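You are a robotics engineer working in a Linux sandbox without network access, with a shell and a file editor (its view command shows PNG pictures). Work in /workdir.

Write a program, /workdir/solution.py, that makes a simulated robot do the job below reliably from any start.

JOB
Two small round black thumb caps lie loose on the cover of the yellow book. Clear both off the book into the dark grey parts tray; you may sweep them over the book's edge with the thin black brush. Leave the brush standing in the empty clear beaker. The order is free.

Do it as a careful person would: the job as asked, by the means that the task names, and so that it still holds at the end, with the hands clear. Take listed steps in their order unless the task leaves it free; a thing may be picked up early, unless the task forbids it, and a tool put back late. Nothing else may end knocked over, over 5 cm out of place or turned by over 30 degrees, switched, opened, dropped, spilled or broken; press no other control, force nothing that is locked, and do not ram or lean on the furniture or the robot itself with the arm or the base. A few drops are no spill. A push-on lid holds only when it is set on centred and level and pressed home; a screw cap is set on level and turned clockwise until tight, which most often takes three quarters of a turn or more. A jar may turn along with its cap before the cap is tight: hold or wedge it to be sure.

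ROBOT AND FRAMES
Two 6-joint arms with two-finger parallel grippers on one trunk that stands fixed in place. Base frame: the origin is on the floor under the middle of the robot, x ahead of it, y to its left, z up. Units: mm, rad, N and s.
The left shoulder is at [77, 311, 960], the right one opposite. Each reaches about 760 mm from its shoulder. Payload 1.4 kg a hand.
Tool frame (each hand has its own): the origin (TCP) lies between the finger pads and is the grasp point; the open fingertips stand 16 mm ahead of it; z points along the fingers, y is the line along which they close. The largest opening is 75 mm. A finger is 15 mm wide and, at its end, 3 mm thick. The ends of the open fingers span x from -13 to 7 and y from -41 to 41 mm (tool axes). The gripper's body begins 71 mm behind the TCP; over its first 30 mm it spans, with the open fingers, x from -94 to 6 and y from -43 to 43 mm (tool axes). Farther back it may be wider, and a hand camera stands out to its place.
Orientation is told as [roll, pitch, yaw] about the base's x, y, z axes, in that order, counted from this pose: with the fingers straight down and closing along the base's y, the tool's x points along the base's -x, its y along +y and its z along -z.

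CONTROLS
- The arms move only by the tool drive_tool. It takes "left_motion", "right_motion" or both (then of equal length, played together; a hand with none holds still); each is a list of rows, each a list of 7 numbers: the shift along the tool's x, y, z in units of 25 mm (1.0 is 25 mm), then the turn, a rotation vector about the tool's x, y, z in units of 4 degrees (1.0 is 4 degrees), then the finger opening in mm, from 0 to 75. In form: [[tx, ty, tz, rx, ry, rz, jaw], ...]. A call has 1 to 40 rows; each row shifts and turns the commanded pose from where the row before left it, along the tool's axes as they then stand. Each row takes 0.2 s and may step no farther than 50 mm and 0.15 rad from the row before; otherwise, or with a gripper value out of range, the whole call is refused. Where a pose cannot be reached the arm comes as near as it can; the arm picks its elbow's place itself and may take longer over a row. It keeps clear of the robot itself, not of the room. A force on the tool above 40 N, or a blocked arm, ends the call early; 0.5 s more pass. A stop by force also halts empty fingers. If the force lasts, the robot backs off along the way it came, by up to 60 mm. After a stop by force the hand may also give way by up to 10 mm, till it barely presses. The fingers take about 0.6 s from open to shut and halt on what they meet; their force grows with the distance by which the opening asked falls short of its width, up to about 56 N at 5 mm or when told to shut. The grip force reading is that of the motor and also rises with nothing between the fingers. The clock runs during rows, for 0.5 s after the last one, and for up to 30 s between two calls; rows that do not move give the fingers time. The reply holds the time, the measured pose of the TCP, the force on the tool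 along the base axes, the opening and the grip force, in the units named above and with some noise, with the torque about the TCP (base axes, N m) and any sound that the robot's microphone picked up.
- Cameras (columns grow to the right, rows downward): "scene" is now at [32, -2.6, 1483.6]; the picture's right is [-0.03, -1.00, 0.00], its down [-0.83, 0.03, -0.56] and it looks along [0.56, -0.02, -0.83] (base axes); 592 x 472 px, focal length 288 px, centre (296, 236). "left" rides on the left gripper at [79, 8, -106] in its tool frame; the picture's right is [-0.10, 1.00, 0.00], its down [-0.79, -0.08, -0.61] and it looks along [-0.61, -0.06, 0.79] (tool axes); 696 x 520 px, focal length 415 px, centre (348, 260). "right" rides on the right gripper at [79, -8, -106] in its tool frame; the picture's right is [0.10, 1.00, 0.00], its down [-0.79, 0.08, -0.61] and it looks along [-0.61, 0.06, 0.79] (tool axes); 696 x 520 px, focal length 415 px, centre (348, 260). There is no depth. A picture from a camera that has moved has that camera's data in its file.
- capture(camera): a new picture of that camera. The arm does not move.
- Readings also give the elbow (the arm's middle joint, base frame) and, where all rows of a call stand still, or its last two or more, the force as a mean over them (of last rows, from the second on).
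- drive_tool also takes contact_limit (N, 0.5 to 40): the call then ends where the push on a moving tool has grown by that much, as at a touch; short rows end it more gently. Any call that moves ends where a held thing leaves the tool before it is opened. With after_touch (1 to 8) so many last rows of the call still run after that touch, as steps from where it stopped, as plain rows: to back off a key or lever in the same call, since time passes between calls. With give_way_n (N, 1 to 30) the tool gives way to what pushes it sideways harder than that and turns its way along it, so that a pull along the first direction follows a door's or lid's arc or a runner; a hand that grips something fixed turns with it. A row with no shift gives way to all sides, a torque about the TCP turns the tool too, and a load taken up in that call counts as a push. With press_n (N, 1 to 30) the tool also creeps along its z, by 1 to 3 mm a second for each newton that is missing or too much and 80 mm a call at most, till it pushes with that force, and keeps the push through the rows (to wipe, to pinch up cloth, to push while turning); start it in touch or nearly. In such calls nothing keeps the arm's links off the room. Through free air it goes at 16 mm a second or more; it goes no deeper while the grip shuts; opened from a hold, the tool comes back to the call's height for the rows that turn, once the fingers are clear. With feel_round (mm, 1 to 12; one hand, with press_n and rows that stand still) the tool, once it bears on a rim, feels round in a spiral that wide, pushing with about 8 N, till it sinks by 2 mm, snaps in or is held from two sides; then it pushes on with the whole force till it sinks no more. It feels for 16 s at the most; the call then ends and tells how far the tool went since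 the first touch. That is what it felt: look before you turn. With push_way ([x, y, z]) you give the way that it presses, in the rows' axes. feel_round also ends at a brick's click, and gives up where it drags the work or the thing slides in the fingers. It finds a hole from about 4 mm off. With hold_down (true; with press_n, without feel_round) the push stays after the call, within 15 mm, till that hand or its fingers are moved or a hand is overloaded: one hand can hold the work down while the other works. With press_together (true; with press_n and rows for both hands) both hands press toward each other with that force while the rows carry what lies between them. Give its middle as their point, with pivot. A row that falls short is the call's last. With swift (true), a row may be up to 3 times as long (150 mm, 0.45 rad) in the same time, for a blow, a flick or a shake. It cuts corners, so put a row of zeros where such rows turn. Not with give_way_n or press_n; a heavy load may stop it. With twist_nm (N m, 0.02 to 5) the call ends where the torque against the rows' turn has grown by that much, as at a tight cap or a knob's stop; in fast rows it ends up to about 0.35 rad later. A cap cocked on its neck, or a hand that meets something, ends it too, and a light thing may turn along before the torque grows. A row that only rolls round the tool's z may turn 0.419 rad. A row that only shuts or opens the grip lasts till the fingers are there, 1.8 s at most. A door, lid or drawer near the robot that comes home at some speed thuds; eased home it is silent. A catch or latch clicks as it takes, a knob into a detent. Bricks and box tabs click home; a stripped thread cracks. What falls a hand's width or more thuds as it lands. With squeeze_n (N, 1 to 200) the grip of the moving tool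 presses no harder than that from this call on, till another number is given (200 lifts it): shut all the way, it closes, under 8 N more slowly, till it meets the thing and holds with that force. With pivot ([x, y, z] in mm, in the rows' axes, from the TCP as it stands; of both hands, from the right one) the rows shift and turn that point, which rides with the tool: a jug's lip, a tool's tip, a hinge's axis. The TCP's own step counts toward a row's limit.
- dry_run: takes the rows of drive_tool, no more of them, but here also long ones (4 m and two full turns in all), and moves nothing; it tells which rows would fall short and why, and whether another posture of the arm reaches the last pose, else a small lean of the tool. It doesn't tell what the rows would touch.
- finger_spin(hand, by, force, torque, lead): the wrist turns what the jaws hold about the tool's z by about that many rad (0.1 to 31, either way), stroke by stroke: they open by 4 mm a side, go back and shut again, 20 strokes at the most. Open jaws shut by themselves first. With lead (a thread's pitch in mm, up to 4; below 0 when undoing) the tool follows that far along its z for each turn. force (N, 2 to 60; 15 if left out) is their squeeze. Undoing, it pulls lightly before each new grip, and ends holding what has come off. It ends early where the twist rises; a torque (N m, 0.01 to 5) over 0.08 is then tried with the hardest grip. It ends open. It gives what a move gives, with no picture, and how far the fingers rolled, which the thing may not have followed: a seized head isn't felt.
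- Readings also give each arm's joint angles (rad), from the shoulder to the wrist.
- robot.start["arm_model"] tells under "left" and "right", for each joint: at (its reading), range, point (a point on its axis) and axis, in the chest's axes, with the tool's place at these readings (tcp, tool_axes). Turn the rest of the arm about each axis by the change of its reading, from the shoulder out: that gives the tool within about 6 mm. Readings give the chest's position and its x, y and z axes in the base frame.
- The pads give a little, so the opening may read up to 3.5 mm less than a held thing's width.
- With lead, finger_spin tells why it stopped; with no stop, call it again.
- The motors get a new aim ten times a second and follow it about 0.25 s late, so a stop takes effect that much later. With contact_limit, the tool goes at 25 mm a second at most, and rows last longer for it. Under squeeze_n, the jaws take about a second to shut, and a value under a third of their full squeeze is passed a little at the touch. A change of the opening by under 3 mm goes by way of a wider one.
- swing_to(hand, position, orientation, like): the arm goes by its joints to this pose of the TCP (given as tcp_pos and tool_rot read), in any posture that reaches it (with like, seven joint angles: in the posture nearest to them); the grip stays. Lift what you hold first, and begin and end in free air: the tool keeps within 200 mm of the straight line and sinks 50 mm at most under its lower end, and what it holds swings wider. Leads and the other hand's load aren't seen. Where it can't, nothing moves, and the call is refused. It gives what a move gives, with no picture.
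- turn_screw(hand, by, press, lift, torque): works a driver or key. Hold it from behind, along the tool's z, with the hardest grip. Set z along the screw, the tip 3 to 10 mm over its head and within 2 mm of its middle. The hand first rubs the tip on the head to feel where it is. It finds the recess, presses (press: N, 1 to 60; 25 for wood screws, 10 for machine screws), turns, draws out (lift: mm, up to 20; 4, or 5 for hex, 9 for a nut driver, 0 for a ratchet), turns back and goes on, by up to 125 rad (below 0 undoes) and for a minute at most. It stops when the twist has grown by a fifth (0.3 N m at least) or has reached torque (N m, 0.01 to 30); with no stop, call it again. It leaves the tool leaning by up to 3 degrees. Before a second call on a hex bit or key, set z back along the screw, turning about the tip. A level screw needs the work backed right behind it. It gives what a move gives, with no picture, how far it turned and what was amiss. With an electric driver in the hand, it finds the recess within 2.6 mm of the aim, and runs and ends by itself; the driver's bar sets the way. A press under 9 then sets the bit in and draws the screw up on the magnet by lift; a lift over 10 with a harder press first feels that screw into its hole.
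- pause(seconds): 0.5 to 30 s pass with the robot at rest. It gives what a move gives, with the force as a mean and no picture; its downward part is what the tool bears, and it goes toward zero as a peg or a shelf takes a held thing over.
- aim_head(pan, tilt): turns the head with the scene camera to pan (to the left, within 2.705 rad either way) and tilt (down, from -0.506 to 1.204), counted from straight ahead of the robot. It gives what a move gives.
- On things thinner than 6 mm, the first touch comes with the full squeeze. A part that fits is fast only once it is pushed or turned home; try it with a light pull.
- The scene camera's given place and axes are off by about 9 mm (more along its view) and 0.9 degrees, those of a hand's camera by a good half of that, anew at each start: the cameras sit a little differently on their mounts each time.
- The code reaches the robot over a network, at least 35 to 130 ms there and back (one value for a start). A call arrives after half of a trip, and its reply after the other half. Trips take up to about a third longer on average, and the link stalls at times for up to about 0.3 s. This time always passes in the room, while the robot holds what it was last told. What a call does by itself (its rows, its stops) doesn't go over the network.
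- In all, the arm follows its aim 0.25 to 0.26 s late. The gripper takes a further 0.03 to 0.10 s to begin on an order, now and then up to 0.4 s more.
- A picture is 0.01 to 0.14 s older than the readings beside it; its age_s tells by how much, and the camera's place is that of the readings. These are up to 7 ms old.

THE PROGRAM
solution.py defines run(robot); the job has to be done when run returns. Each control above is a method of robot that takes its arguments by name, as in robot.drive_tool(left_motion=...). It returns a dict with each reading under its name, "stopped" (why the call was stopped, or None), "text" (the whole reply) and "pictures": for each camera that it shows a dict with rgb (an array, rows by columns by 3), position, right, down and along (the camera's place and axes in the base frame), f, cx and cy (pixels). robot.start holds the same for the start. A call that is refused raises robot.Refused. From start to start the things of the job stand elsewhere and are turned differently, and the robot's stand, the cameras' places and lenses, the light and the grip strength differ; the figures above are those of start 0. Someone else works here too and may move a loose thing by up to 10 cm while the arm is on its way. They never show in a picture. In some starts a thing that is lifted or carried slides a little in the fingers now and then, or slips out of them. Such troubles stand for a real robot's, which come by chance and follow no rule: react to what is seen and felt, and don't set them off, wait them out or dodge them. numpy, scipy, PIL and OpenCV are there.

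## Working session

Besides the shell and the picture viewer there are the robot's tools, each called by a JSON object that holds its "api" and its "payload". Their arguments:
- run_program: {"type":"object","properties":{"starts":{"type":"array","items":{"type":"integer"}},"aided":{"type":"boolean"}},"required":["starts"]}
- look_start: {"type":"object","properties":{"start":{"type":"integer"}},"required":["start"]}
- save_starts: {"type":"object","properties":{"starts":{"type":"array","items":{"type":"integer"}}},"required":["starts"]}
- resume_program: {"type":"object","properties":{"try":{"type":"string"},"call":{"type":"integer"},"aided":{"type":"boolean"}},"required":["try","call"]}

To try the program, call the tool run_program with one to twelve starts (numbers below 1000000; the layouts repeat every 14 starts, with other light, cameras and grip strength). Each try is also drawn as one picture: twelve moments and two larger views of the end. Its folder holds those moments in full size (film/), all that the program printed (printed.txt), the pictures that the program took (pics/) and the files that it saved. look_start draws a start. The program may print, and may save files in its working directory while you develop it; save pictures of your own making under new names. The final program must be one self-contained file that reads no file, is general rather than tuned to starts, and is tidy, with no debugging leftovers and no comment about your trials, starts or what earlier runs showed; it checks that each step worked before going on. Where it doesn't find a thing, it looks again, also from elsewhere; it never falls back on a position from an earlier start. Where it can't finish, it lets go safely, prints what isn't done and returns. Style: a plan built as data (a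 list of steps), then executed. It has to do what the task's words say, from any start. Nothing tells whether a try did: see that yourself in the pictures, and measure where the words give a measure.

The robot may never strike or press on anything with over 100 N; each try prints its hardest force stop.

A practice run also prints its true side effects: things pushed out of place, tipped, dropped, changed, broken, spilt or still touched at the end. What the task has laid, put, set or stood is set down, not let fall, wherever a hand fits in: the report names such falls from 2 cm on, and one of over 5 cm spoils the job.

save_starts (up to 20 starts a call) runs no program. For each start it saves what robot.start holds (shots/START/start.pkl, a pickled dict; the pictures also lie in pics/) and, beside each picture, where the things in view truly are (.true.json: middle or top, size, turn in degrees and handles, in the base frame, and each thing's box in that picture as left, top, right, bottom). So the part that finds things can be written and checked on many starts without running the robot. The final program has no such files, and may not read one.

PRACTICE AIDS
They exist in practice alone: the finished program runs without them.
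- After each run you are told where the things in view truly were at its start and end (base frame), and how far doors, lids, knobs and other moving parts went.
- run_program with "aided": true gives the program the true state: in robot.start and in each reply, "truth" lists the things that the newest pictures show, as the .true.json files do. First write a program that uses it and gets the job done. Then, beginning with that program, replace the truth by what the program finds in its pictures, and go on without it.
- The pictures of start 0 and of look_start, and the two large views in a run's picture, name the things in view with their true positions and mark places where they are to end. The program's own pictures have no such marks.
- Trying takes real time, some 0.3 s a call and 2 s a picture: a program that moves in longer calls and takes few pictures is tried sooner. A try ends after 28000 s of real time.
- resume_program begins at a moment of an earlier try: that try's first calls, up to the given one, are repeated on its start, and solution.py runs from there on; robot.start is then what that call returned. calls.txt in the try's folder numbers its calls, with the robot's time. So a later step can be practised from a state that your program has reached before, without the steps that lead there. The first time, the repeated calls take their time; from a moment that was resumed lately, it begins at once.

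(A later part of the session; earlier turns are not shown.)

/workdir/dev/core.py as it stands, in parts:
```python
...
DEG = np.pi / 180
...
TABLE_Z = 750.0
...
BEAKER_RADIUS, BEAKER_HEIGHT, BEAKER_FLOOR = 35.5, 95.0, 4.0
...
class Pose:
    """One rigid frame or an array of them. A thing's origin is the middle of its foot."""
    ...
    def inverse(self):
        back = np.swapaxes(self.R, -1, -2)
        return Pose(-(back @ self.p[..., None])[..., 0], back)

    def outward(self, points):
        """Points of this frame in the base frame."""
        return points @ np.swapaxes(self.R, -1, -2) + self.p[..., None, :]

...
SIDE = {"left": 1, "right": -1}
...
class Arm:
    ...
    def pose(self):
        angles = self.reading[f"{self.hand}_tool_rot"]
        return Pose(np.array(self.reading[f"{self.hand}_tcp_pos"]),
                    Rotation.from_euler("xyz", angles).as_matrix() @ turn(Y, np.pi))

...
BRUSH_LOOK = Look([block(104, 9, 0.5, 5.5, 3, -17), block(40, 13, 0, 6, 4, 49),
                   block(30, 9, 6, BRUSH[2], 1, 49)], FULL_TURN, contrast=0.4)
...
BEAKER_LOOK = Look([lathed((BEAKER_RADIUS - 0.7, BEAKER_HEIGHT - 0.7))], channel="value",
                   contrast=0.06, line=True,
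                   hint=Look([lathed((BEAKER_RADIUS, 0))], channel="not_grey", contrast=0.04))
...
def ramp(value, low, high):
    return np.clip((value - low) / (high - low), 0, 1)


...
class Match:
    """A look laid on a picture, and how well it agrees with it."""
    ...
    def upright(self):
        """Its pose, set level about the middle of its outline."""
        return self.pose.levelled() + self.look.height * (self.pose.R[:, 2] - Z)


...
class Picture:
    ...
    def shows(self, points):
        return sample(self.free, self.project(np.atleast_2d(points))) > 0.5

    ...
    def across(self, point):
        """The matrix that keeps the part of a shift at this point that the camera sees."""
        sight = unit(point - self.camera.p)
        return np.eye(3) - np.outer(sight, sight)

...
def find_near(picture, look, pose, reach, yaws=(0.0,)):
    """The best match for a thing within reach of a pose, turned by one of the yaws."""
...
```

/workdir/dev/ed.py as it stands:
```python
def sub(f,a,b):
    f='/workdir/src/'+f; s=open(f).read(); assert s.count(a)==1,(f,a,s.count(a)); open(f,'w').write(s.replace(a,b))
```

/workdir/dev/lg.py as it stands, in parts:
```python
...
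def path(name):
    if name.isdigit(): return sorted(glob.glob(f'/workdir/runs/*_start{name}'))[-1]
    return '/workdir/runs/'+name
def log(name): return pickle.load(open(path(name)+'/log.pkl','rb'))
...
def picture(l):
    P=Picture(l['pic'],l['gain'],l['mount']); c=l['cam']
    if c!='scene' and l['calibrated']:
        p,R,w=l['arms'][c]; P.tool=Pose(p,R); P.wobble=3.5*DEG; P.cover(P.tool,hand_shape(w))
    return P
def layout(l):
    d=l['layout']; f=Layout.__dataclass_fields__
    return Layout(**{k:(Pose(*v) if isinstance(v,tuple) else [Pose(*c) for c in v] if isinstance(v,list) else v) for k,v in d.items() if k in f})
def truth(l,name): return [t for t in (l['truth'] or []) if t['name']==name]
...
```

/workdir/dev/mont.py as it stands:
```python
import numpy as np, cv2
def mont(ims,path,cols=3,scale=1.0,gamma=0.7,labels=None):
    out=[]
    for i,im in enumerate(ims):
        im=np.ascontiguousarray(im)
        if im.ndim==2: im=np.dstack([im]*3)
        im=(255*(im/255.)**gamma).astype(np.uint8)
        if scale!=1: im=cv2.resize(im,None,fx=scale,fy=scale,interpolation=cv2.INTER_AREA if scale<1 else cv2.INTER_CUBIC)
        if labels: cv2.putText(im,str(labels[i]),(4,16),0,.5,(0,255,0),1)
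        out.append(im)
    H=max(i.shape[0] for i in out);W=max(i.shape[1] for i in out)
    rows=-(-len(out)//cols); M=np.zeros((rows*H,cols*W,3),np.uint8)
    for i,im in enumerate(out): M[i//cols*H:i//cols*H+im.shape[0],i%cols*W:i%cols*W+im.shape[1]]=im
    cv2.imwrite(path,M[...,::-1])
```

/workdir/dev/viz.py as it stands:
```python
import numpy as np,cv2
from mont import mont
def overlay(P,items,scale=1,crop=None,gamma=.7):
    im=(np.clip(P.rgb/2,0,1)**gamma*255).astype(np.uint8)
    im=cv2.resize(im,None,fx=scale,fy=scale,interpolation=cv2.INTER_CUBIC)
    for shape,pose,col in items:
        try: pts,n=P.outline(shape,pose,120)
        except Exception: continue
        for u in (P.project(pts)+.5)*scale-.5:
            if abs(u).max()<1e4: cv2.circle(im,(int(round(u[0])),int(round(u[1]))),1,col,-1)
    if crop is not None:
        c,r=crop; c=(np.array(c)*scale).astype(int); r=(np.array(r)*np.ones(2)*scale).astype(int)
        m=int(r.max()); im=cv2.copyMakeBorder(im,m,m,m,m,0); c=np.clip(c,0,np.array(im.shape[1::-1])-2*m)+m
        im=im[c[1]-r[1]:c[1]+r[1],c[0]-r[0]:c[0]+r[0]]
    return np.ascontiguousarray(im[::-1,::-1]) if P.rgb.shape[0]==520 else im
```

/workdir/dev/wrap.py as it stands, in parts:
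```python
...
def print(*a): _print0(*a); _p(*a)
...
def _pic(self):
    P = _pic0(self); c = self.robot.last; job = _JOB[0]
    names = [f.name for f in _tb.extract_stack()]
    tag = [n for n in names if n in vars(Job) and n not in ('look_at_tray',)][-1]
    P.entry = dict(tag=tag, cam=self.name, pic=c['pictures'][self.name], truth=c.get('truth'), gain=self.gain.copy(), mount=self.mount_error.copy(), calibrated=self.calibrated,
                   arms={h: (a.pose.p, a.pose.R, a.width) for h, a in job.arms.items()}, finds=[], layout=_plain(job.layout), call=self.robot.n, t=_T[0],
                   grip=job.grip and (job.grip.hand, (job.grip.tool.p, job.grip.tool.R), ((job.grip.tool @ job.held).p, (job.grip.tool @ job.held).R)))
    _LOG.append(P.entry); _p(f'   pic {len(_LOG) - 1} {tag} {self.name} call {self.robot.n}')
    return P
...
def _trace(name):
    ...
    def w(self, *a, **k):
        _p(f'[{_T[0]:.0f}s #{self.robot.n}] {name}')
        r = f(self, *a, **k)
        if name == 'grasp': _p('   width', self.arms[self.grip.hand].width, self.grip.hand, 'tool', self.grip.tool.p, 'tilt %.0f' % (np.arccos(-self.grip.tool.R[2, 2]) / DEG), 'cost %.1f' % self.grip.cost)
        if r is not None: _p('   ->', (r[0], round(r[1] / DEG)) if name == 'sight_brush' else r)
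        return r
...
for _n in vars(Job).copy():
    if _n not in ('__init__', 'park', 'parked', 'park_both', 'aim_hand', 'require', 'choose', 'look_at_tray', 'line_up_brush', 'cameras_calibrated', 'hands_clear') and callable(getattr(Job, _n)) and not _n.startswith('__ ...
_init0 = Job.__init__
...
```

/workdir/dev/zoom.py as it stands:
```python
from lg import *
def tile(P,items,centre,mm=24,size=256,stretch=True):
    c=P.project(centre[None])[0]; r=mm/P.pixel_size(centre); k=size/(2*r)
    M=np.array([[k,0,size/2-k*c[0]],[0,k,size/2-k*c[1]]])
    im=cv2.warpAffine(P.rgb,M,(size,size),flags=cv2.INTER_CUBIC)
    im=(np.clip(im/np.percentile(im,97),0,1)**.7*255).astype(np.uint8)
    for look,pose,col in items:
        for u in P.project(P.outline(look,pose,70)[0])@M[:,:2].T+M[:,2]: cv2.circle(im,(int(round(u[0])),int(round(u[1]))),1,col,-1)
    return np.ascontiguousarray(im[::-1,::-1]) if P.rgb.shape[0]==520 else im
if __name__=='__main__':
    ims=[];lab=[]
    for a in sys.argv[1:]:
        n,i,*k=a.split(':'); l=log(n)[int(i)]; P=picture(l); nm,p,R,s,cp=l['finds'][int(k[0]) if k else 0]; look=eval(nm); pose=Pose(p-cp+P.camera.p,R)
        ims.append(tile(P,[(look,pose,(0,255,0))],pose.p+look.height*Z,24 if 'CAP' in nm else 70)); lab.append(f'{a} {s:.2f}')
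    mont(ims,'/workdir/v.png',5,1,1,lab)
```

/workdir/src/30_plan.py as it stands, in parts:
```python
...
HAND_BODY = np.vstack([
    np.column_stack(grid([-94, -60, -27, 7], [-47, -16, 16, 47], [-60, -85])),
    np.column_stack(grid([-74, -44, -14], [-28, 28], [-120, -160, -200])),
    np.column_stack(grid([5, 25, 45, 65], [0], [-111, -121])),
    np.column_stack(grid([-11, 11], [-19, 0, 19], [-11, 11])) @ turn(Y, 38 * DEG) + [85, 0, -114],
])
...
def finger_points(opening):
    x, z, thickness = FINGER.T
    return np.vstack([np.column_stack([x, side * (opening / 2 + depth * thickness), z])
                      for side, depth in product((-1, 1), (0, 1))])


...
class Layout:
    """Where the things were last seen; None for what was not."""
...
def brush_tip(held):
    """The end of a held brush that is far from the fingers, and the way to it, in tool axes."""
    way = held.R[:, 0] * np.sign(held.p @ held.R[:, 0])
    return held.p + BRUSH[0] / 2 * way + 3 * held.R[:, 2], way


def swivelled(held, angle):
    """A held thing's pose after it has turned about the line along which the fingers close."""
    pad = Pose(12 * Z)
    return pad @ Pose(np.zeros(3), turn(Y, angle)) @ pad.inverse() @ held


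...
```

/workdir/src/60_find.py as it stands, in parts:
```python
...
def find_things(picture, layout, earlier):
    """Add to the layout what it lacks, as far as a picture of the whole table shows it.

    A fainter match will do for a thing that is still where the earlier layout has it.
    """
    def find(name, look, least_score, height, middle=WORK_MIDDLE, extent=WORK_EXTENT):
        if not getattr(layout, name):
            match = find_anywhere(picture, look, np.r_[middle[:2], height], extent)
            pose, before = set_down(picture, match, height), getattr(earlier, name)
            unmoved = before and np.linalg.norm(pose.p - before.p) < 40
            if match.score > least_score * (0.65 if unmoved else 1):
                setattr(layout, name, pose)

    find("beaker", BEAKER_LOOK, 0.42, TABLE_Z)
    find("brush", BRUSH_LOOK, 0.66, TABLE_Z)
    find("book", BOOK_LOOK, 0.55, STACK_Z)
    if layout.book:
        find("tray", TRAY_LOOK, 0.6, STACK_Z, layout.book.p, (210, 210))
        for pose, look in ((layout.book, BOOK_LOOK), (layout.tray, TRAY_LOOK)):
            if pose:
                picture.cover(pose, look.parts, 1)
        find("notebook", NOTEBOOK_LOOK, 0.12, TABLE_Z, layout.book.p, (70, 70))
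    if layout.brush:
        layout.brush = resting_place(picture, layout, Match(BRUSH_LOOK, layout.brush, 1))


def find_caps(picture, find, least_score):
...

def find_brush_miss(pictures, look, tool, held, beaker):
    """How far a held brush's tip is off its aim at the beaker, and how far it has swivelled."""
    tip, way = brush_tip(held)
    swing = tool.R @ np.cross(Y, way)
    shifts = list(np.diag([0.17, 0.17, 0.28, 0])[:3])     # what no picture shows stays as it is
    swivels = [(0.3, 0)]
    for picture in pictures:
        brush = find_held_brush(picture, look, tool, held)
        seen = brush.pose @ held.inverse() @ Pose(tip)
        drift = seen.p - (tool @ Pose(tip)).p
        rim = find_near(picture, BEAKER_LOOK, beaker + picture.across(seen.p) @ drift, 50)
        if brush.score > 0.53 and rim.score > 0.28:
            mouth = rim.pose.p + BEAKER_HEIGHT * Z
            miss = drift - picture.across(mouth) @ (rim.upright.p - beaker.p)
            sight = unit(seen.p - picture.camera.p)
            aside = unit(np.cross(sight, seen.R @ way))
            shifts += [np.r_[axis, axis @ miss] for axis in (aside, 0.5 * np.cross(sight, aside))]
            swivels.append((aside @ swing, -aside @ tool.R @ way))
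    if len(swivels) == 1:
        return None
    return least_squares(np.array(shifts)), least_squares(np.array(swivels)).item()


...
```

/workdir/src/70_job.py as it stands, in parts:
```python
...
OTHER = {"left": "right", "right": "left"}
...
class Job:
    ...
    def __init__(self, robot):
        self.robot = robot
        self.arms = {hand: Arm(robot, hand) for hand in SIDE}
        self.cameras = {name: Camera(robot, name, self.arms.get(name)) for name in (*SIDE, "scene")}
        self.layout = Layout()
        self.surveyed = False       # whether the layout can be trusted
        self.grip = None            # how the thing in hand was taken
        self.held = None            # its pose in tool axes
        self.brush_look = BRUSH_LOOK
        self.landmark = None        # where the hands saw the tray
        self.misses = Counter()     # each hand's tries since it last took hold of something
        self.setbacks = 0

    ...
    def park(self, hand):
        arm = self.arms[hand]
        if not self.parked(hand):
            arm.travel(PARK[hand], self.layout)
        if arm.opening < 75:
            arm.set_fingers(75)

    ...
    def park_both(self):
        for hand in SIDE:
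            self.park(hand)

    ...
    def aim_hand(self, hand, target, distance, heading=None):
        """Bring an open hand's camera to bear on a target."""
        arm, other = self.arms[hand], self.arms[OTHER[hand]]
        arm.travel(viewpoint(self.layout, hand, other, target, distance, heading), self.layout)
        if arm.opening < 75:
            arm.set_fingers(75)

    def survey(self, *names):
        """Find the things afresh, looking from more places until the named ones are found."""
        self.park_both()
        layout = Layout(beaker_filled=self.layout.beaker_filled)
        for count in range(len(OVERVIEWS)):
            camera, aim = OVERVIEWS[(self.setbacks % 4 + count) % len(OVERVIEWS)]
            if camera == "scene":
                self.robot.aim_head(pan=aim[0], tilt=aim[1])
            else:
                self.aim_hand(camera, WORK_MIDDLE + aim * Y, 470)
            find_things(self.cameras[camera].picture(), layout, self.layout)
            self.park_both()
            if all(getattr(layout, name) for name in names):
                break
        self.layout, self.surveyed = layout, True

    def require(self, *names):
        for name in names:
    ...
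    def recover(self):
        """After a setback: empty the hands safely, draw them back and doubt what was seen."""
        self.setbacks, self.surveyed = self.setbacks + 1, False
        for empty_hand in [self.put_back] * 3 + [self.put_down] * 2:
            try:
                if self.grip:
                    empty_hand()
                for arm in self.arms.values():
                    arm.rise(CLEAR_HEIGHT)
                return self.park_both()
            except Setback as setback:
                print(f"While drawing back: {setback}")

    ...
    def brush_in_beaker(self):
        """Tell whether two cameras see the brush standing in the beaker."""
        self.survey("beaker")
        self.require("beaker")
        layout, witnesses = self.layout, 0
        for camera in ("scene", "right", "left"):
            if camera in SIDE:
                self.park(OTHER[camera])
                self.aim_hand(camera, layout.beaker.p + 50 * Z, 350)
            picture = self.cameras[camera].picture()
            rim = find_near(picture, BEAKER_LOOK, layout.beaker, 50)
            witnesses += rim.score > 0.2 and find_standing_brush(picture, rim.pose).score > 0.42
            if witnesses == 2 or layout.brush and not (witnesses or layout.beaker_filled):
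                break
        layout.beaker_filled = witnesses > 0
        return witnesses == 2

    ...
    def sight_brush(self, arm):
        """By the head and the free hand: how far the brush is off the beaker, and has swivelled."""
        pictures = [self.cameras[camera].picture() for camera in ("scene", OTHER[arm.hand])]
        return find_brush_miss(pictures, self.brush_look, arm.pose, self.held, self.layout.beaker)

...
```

View /workdir/v.png

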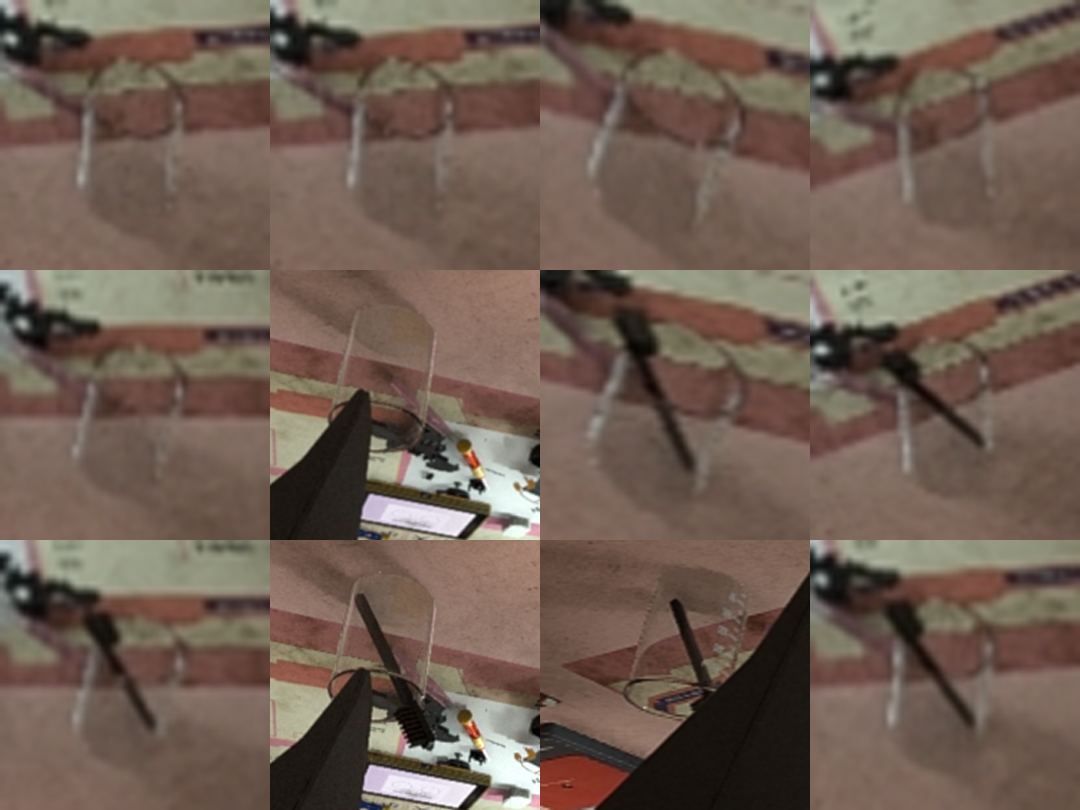

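```bash
cd /workdir && cat > dev/t_spot.py <<'E'
from lg import *
from multiprocessing import Pool
def one(d):
    T=[];F=[];Zs=[]
    L=log(os.path.basename(d)); rng=np.random.default_rng(1)
    b=[truth(l,'beaker') for l in L if truth(l,'beaker')][0][0]; b=np.r_[b['top'][:2],750.]
    for i,l in enumerate(L):
        if l['cam']=='scene' or not l['calibrated']: continue
        p,R,w=l['arms'][l['cam']]
        if w<70: continue
        Zs.append(round(Pose(p,R).outward(np.vstack([finger_points(75),HAND_BODY]))[:,2].min()))
        if l['tag'] not in('brush_in_beaker','align_head'): continue
        P=picture(l)
        if l['tag']=='brush_in_beaker': T.append(round(100*find_near(P,BEAKER_LOOK,Pose(b+[8,-8,0]),40).score))
        n=0
        for _ in range(40):
            q=np.r_[rng.uniform(560,830),rng.uniform(-350,150),750]
            if np.linalg.norm(q-b)>130 and P.shows(q+95*Z)[0] and P.shows(q)[0] and n<2:
                n+=1; m=find_near(P,BEAKER_LOOK,Pose(q),40)
                if np.linalg.norm(m.pose.p-b)>60: F.append(round(100*m.score))
    return T,F,Zs
if __name__=='__main__':
    ds=[d for d in sorted(glob.glob('/workdir/runs/016_*')+glob.glob('/workdir/runs/022_*'))]
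    r=Pool(2).map(one,ds); T,F,Zs=(sorted(sum(x,[])) for x in zip(*r))
    print('true',T); print('false',len(F),F[-15:]); print('low z',len(Zs),Zs[:15])
E
time ./py dev/t_spot.py
```

```text
true [31, 32, 41, 42, 42, 42, 43, 44, 47, 48, 48, 49, 55, 56, 56, 56, 63, 64, 64, 65, 66]
false 90 [23, 23, 24, 24, 24, 24, 24, 25, 26, 26, 26, 28, 31, 33, 33]
low z 208 [842, 860, 860, 868, 880, 880, 881, 881, 881, 881, 881, 881, 882, 882, 882]
real	0m33.341s
user	1m0.105s
sys	0m3.831s
```

```bash
cd /workdir && ./py - <<'E'
from ed import sub
F,J='60_find.py','70_job.py'
sub(F,'''    A fainter match will do for a thing that is still where the earlier layout has it.
    """
''','''    A fainter match will do for a thing that is still where the earlier layout has it.
    Gives the likeliest place of each thing that it looked for in vain.
    """
    guesses = {}

''')
sub(F,'''                setattr(layout, name, pose)

''','''                setattr(layout, name, pose)
            else:
                guesses[name] = pose

''')
sub(F,'''Match(BRUSH_LOOK, layout.brush, 1))
''','''Match(BRUSH_LOOK, layout.brush, 1))
    return guesses
''')
sub(J,'''        layout = Layout(beaker_filled=self.layout.beaker_filled)
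        for count''','''        layout, guesses = Layout(beaker_filled=self.layout.beaker_filled), [self.layout.beaker]
        for count''')
sub(J,'''            find_things(self.cameras[camera].picture(), layout, self.layout)
''','''            picture = self.cameras[camera].picture()
            guesses.append(find_things(picture, layout, self.layout).get("beaker"))
''')
sub(J,'''        self.layout, self.surveyed = layout, True

''','''        if "beaker" in names and not layout.beaker:
            layout.beaker = self.seek_beaker([guess for guess in guesses if guess])
        self.layout, self.surveyed = layout, True

    def look_at_beaker(self, camera, beaker):
        """A camera's picture of the beaker, and the best match for its rim there."""
        if camera in SIDE:
            self.park(OTHER[camera])
            self.aim_hand(camera, beaker.p + 50 * Z, 350)
        picture = self.cameras[camera].picture()
        return picture, find_near(picture, BEAKER_LOOK, beaker, 50)

    def seek_beaker(self, guesses):
        """Where both hands see the clear beaker, looking from close by at its likely places."""
        while guesses:
            left, right = (self.look_at_beaker(hand, guesses[0])[1] for hand in SIDE)
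            self.park_both()
            places = np.array([left.upright.p[:2], right.upright.p[:2]])
            if left.score + right.score > 0.6 and np.linalg.norm(places[0] - places[1]) < 60:
                return Pose(np.r_[places.mean(axis=0), TABLE_Z])
            guesses = [guess for guess in guesses if np.linalg.norm(guess.p - guesses[0].p) > 30]
        return None

''')
sub(J,'''            if camera in SIDE:
                self.park(OTHER[camera])
                self.aim_hand(camera, layout.beaker.p + 50 * Z, 350)
            picture = self.cameras[camera].picture()
            rim = find_near(picture, BEAKER_LOOK, layout.beaker, 50)
''','''            picture, rim = self.look_at_beaker(camera, layout.beaker)
''')
E
sed -i "s/'choose', 'look_at_tray',/'choose', 'look_at_tray', 'look_at_beaker',/; s/n not in ('look_at_tray',)/n not in ('look_at_tray', 'look_at_beaker')/; s/if name == 'sight_brush' else r)/if name == 'sight_brush' else getattr(r, 'p', r))/" dev/wrap.py
cat > dev/x_faint.py <<'E'

_fa0 = find_anywhere
def find_anywhere(picture, look, middle, extent):
    m = _fa0(picture, look, middle, extent)
    return replace(m, score=0.2) if look is BEAKER_LOOK else m
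E
./mkdev dev/x_faint.py; awk 'length>100 {print FILENAME":"FNR": "$0}' src/*.py
```

```text
(no output)
```

{"api": "run_program", "payload": {"starts": [305,112], "aided": true}}

```text
start 305: the program ran to its end; ended at 679 s after 251 calls; force stops 0; side effects: none; picture: runs/024_start305/film.png
truly, at the start (base frame, mm): thumb cap middle [522.0, 62.0, 794.0], turned 68.0 degrees; grey parts tray top [630.0, -24.0, 764.0], turned 0.0 degrees; thumb cap middle [601.0, 98.0, 794.0], turned -125.0 degrees; antistatic brush middle [530.0, -262.0, 758.0], turned -83.0 degrees; beaker top [682.0, -248.0, 754.0], turned -179.0 degrees; lab beaker middle [684.0, -248.0, 797.0], turned -179.0 degrees; parts tray middle [630.0, -24.0, 771.0], turned 0.0 degrees; paperback middle [584.0, 74.0, 774.0], turned 170.0 degrees; notebook middle [600.0, 50.0, 756.0], turned 0.0 degrees
truly, at the end (base frame, mm): thumb cap middle [645.0, -21.0, 773.0], turned 56.0 degrees; grey parts tray top [630.0, -24.0, 764.0], turned 0.0 degrees; thumb cap middle [606.0, -31.0, 773.0], turned -123.0 degrees; antistatic brush middle [668.0, -259.0, 817.0], turned 3.0 degrees; beaker top [682.0, -248.0, 754.0], turned -179.0 degrees
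truly, parts that move: thumb stick turns from 0 (shut) to 20 (open) degrees: -0 at the start, -0 to -0 on the way, -0 at the end; ribbon cable turns from 0 (shut) to 50 (open) degrees: 0.1 at the start, 0.1 to 0.1 on the way, 0.1 at the end; tweezer leg turns from 0 (shut) to 4 (open) degrees: -0 at the start, -0 to -0 on the way, -0 at the end; thumb stick turns from 0 (shut) to 20 (open) degrees: -0 at the start, -0 to -0 on the way, -0 at the end; thumb stick turns from 0 (shut) to 20 (open) degrees: -0 at the start, -0 to -0 on the way, -0 at the end; ribbon loop turns from 0 (shut) to 50 (open) degrees: -0 at the start, -0 to -0 on the way, -0 at the end; flex contact pad turns from 0 (shut) to 50 (open) degrees: 1.5 at the start, 1.5 to 1.5 on the way, 1.5 at the end; swivel cap turns from 0 (shut) to 360 (open) degrees: -0 at the start, -0 to -0 on the way, -0 at the end
Setback on the way to 'brush standing in the beaker': no beaker in sight
Done: cameras calibrated
Done: head camera in line with the hands
Done: both thumb caps in the tray
Done: brush standing in the beaker
Done: hands clear

start 112: the program ran to its end; ended at 345 s after 152 calls; force stops 0; side effects: none; picture: runs/024_start112/film.png
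truly, at the start (base frame, mm): thumb cap middle [630.0, 139.0, 794.0], turned -145.0 degrees; grey parts tray top [680.0, 27.0, 764.0], turned 0.0 degrees; thumb cap middle [689.0, 104.0, 794.0], turned 140.0 degrees; antistatic brush middle [534.0, -116.0, 758.0], turned -63.0 degrees; beaker top [710.0, -121.0, 754.0], turned -128.0 degrees; paperback middle [634.0, 124.0, 774.0], turned 171.0 degrees; notebook middle [650.0, 100.0, 756.0], turned 0.0 degrees; lab beaker middle [711.0, -120.0, 797.0], turned -128.0 degrees; parts tray middle [680.0, 27.0, 771.0], turned 0.0 degrees
truly, at the end (base frame, mm): thumb cap middle [680.0, 16.0, 773.0], turned -132.0 degrees; grey parts tray top [680.0, 27.0, 764.0], turned 0.0 degrees; thumb cap middle [646.0, 36.0, 773.0], turned 152.0 degrees; antistatic brush middle [714.0, -122.0, 817.0], turned 7.0 degrees; beaker top [710.0, -121.0, 754.0], turned -128.0 degrees
truly, parts that move: tweezer leg turns from 0 (shut) to 4 (open) degrees: -0 at the start, -0 to -0 on the way, -0 at the end; swivel cap turns from 0 (shut) to 360 (open) degrees: -0 at the start, -0 to -0 on the way, -0 at the end; thumb stick turns from 0 (shut) to 20 (open) degrees: -0 at the start, -0 to -0 on the way, -0 at the end; ribbon cable turns from 0 (shut) to 50 (open) degrees: 0.1 at the start, 0.1 to 0.1 on the way, 0.1 at the end; ribbon loop turns from 0 (shut) to 50 (open) degrees: -0 at the start, -0 to -0 on the way, -0 at the end; flex contact pad turns from 0 (shut) to 50 (open) degrees: 1.5 at the start, 1.5 to 1.5 on the way, 1.5 at the end; thumb stick turns from 0 (shut) to 20 (open) degrees: -0 at the start, -0 to -0 on the way, -0 at the end; thumb stick turns from 0 (shut) to 20 (open) degrees: -0 at the start,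 -0 to -0 on the way, -0 at the end
Done: cameras calibrated
Done: head camera in line with the hands
Done: both thumb caps in the tray
Done: brush standing in the beaker
Done: hands clear
```

```bash
cd /workdir && for s in 305 112; do ./py dev/tr.py $s | grep -E "seek_beak|sight_brus|brush_in_b|Setback|-> \[" | sed 's/<[^>]*> //' | cut -c1-130; echo; done; ./py dev/tr.py 305 | grep -E "survey" | sed 's/<[^>]*> //; s/ b\..*//; s/ survey//' | tr '\n' ';'
```

```text
12 #29 seek_beake l G.42(712,-248,742)
13 #32 seek_beake r G.54(677,-255,734)
   -> [ 693.  -252.6  750. ]
31 #91 seek_beake l G.45(690,-225,750)
32 #94 seek_beake r G.49(676,-254,735)
   -> [ 687.4 -240.3  750. ]
33 #96 brush_in_b s G.40(701,-252,725) st.10(722,-265,708)
36 #113 sight_brus s <689,-251,943^84>
37 #114 sight_brus l f.84(711,-250,919) G.29(740,-209,740) f.86(705,-249,936) G.67(694,-244,746)
38 #116 sight_brus s <660,-205,976^84>
39 #117 sight_brus l f.80(681,-202,954) G.18(702,-251,731) f.75(674,-202,972) G.57(694,-244,746)
40 #119 sight_brus s <648,-209,966^84>
41 #120 sight_brus l f.85(669,-207,944) G.07(645,-229,784) f.82(663,-207,961) G.53(692,-240,748)
42 #122 sight_brus s <634,-209,862^84>
43 #123 sight_brus l f.69(658,-209,827) G.18(698,-190,748) f.80(646,-199,860) G.47(691,-241,746)
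50 #145 seek_beake l G.32(638,-186,775)
51 #148 seek_beake r G.21(672,-222,793)
52 #151 seek_beake l G.54(698,-248,745)
53 #154 seek_beake r G.51(674,-255,736)
   -> [ 686.2 -251.4  750. ]
54 #156 brush_in_b s G.35(696,-253,733) st.10(734,-269,713)
55 #158 brush_in_b r G.51(675,-255,736) st.23(685,-218,739)
56 #161 brush_in_b l G.46(710,-245,744) st.21(728,-249,750)
59 #183 sight_brus s <659,-258,934^102>
60 #184 sight_brus l f.62(661,-254,936) G.20(673,-246,756) f.74(665,-252,924) G.55(688,-247,736)
61 #186 sight_brus s <670,-260,832^102>
62 #187 sight_brus l f.49(689,-260,804) G.17(645,-235,784) f.66(677,-252,819) G.50(690,-249,735)
69 #209 seek_beake l G.32(760,-292,756)
70 #212 seek_beake r G.46(674,-258,733)
71 #215 seek_beake l G.20(745,-23,770)
72 #218 seek_beake r G.26(820,13,695)
73 #221 seek_beake l G.28(847,-89,730)
74 #224 seek_beake r G.26(747,-117,795)
   Setback on the way to 'brush standing in the beaker': no beaker in sight
81 #241 seek_beake l G.51(738,-279,729)
82 #244 seek_beake r G.47(674,-255,735)
   -> [ 704.8 -265.1  750. ]
83 #246 brush_in_b s G.29(703,-253,730) st.66(708,-258,745)
84 #248 brush_in_b r G.43(677,-254,736) st.49(649,-261,799)

12 #30 seek_beake l G.51(720,-137,758)
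13 #33 seek_beake r G.55(700,-117,762)
   -> [ 709.7 -130.2  750. ]
31 #95 seek_beake l G.66(714,-131,762)
32 #98 seek_beake r G.67(712,-117,757)
   -> [ 711.5 -126.5  750. ]
33 #100 brush_in_b s G.38(728,-118,740) st.09(714,-88,741)
36 #116 sight_brus s <727,-122,941^77>
37 #117 sight_brus l f.51(754,-118,969) G.25(722,-118,744) f.84(722,-118,960) G.53(707,-123,765)
38 #119 sight_brus s <715,-124,838^77>
39 #120 sight_brus l f.55(740,-122,830) G.13(672,-173,746) f.85(716,-123,855) G.43(710,-126,763)
46 #142 seek_beake l G.35(725,-146,754)
47 #145 seek_beake r G.50(701,-117,761)
   -> [ 713.2 -132.4  750. ]
48 #147 brush_in_b s G.37(715,-117,752) st.77(658,-117,808)
49 #149 brush_in_b r G.52(700,-117,762) st.84(658,-132,791)

3 #7 s G.38(681,-242,750);6 #15 s G.37(687,-245,746);7 #17 s G.45(682,-245,750);8 #19 s G.52(696,-255,733);9 #21 s G.37(832,-12,733);10 #23 r G.20(758,-141,764);11 #26 l G.36(778,-46,762);25 #77 s G.33(700,-251,731);26 #79 s G.38(684,-246,747);27 #81 s G.52(699,-258,729);28 #83 s G.39(832,-12,734);29 #85 r G.28(792,-189,742);30 #88 l G.29(764,-37,768);44 #131 s G.38(702,-253,734);45 #133 s G.38(683,-246,747);46 #135 s G.27(662,-248,764);47 #137 s G.41(810,-12,752);48 #139 r G.24(646,-41,752);49 #142 l G.37(764,-38,768);63 #195 s G.30(824,-16,755);64 #197 s G.30(843,-4,735);65 #199 s G.29(679,-251,749);66 #201 s G.30(831,-11,735);67 #203 r G.23(650,-262,754);68 #206 l G.25(787,-54,757);75 #227 s G.32(694,-250,739);76 #229 s G.36(842,-20,734);77 #231 s G.35(830,-11,736);78 #233 r G.23(763,-141,763);79 #236 l G.32(765,-38,768);80 #239 s G.32(708,-203,789);
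```

```bash
cd /workdir && cat dev/t_miss.py; ./py - <<'E'
from ed import sub
F,J='60_find.py','70_job.py'
sub(F,'''def find_brush_miss(pictures, look, tool, held, beaker):
    """How far a held brush's tip is off its aim at the beaker, and how far it has swivelled."""
''','''def find_brush_miss(views, look, tool, held, beaker):
    """How far a held brush's tip is off its aim at the beaker, and how far it has swivelled.

    A view is a picture and, for a camera that has stood still, where it saw the beaker before
    the hand came in the way. At least one of the views has to show the beaker now.
    """
''')
sub(F,'''    swivels = [(0.3, 0)]
    for picture in pictures:
''','''    swivels, beaker_seen = [(0.3, 0)], False
    for picture, before in views:
''')
sub(F,'''        if brush.score > 0.53 and rim.score > 0.28:
            mouth = rim.pose.p + BEAKER_HEIGHT * Z
            miss = drift - picture.across(mouth) @ (rim.upright.p - beaker.p)
''','''        place = before
        if rim.score > (0.42 if before else 0.3):
            place, beaker_seen = rim.upright, True
        if brush.score > 0.53 and place:
            miss = drift - picture.across(place.p + BEAKER_HEIGHT * Z) @ (place.p - beaker.p)
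''')
sub(F,'''            shifts += [np.r_[axis, axis @ miss] for axis in (aside, 0.5 * np.cross(sight, aside))]
''','''            lengthwise = 0.5 * ramp(brush.score, 0.45, 0.75) * np.cross(sight, aside)
            shifts += [np.r_[axis, axis @ miss] for axis in (aside, lengthwise)]
''')
sub(F,'    if len(swivels) == 1:\n','    if len(swivels) == 1 or not beaker_seen:\n')
sub(J,'''        pictures = [self.cameras[camera].picture() for camera in ("scene", OTHER[arm.hand])]
        return find_brush_miss(pictures, self''','''        views = [(self.cameras["scene"].picture(), self.surveyed.beaker),
                 (self.cameras[OTHER[arm.hand]].picture(), None)]
        return find_brush_miss(views, self''')
sub(J,'self.surveyed = False       # whether the layout can be trusted','self.surveyed = None        # the layout as it was surveyed, while that can be trusted')
sub(J,'self.layout, self.surveyed = layout, True','self.layout = self.surveyed = layout')
sub(J,'self.setbacks + 1, False','self.setbacks + 1, None')
E
./mk
```

```text
from zoom import *
import glob
from multiprocessing import Pool
def one(a):
    n,i=a; L=log(n); l=L[i]; h,t,c=l['grip']; held=Pose(*t).inverse()@Pose(*c); tool=Pose(*l['arms'][h][:2]); B=layout(l).beaker
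    r=find_brush_miss([picture(L[i]),picture(L[i+1])],BRUSH_LOOK,tool,held,B)
    r1=find_brush_miss([picture(L[i+1])],BRUSH_LOOK,tool,held,B)
    tb=truth(l,'antistatic brush')[0]; tg=truth(l,'beaker') or truth(L[i+1],'beaker')
    w=tool@held; true=np.array(tb['centre'])-(w.p+8*w.R[:,2])-(np.array(tg[0]['top'])-[0,0,4]-B.p) if tg else np.nan
    return f"{n[9:]}:{i} true {true} seen {r and r[0]} {r and round(r[1]/DEG)} side only {r1 and r1[0]} {r1 and round(r1[1]/DEG)}"
if __name__=='__main__':
    np.set_printoptions(precision=0)
    jobs=[(os.path.basename(d),i) for pat in sys.argv[1:] for d in sorted(glob.glob('/workdir/runs/'+pat)) for i,l in enumerate(log(os.path.basename(d))) if l['tag']=='sight_brush' and l['cam']=='scene']
    print(*Pool(2).map(one,jobs),sep='\n')
```

```bash
cd /workdir && cat > dev/t_miss.py <<'E'
from zoom import *
import glob
from multiprocessing import Pool
def one(a):
    n,i=a; L=log(n); l=L[i]; h,t,c=l['grip']; held=Pose(*t).inverse()@Pose(*c); tool=Pose(*l['arms'][h][:2]); B=layout(l).beaker
    B0=layout([x for x in L[:i] if x['tag']=='take_brush'][-1]).beaker
    r=find_brush_miss([(picture(L[i]),B0),(picture(L[i+1]),None)],BRUSH_LOOK,tool,held,B)
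    tb=(truth(l,'antistatic brush') or truth(L[i+1],'antistatic brush'))[0]; tg=truth(l,'beaker') or truth(L[i+1],'beaker')
    w=tool@held; true=np.array(tb['centre'])-(w.p+8*w.R[:,2])-(np.array(tg[0]['top'])-[0,0,4]-B.p)
    if not r: return 999,f'{n[9:]}:{i} none'
    tip=brush_tip(held)[0]; h2=swivelled(held,r[1]); true=true+tool.R@((brush_tip(h2)[0]-h2.p)-(tip-held.p))
    e=r[0]-true
    return np.linalg.norm(e[:2]),f"{n[9:]}:{i} true {true} err {e} sw {round(r[1]/DEG)}"
if __name__=='__main__':
    np.set_printoptions(precision=0)
    jobs=[(os.path.basename(d),i) for pat in sys.argv[1:] for d in sorted(glob.glob('/workdir/runs/'+pat)) for i,l in enumerate(log(os.path.basename(d))) if l['tag']=='sight_brush' and l['cam']=='scene']
    r=sorted(Pool(2).map(one,jobs)); print(len(r),'median',r[len(r)//2][0]); print(*[x[1] for x in r[-10:]],sep='\n')
E
time ./py dev/t_miss.py '016*' '019*' '021*' '022*' '024*'
```

```text
74 median 3.339583717111835
48:60 true [ 7. -3. -1.] err [-1.  8.  1.] sw 0
48:20 true [-9.  6.  3.] err [ 8. -5. -5.] sw -1
305:36 true [-3.  3.  2.] err [ 4. -9. -7.] sw -3
101:43 true [  5. -14.   7.] err [-4.  9. -2.] sw -3
101:41 true [ 16. -15.  22.] err [ -5.  14. -12.] sw -3
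305:38 true [-32.  49.  32.] err [ 15. -17. -20.] sw -2
305:40 true [-45.  44.  23.] err [ 16. -17. -18.] sw -3
305:42 true [-48.  43.  22.] err [ 28. -21. -15.] sw -2
108:27 none
112:25 none
real	0m59.764s
user	1m39.632s
sys	0m9.625s
```

```bash
cd /workdir && ./py - <<'E'
from ed import sub
F='60_find.py'
sub(F,'''        rim = find_near(picture, BEAKER_LOOK, beaker + picture.across(seen.p) @ drift, 50)
        place = before
        if rim.score > (0.42 if before else 0.3):
''','''        expected = beaker + picture.across(seen.p) @ drift
        rim = find_near(picture, BEAKER_LOOK, expected, 50)
        surprise = np.linalg.norm(picture.across(rim.pose.p) @ (rim.upright.p - expected.p))
        place = before
        if rim.score > (0.42 if before else 0.22 + surprise / 400):
''')
E
./mk; ./py dev/t_miss.py '016*' '019*' '021*' '022*' '024*' | tail -6; cat src/*.py > solution.py; awk 'length>100 {print FILENAME":"FNR": "$0}' src/*.py; python3 -c "import solution"; md5sum solution.py
```

```text
305:36 true [-3.  3.  2.] err [ 4. -9. -7.] sw -3
101:43 true [  5. -14.   7.] err [-4.  9. -2.] sw -3
101:41 true [ 16. -15.  22.] err [ -5.  14. -12.] sw -3
305:38 true [-32.  49.  32.] err [ 15. -17. -20.] sw -2
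305:40 true [-45.  44.  23.] err [ 16. -17. -18.] sw -3
305:42 true [-48.  43.  22.] err [ 28. -21. -15.] sw -2
760d487e1b76eda7bc0b9df2fb371672  solution.py
```

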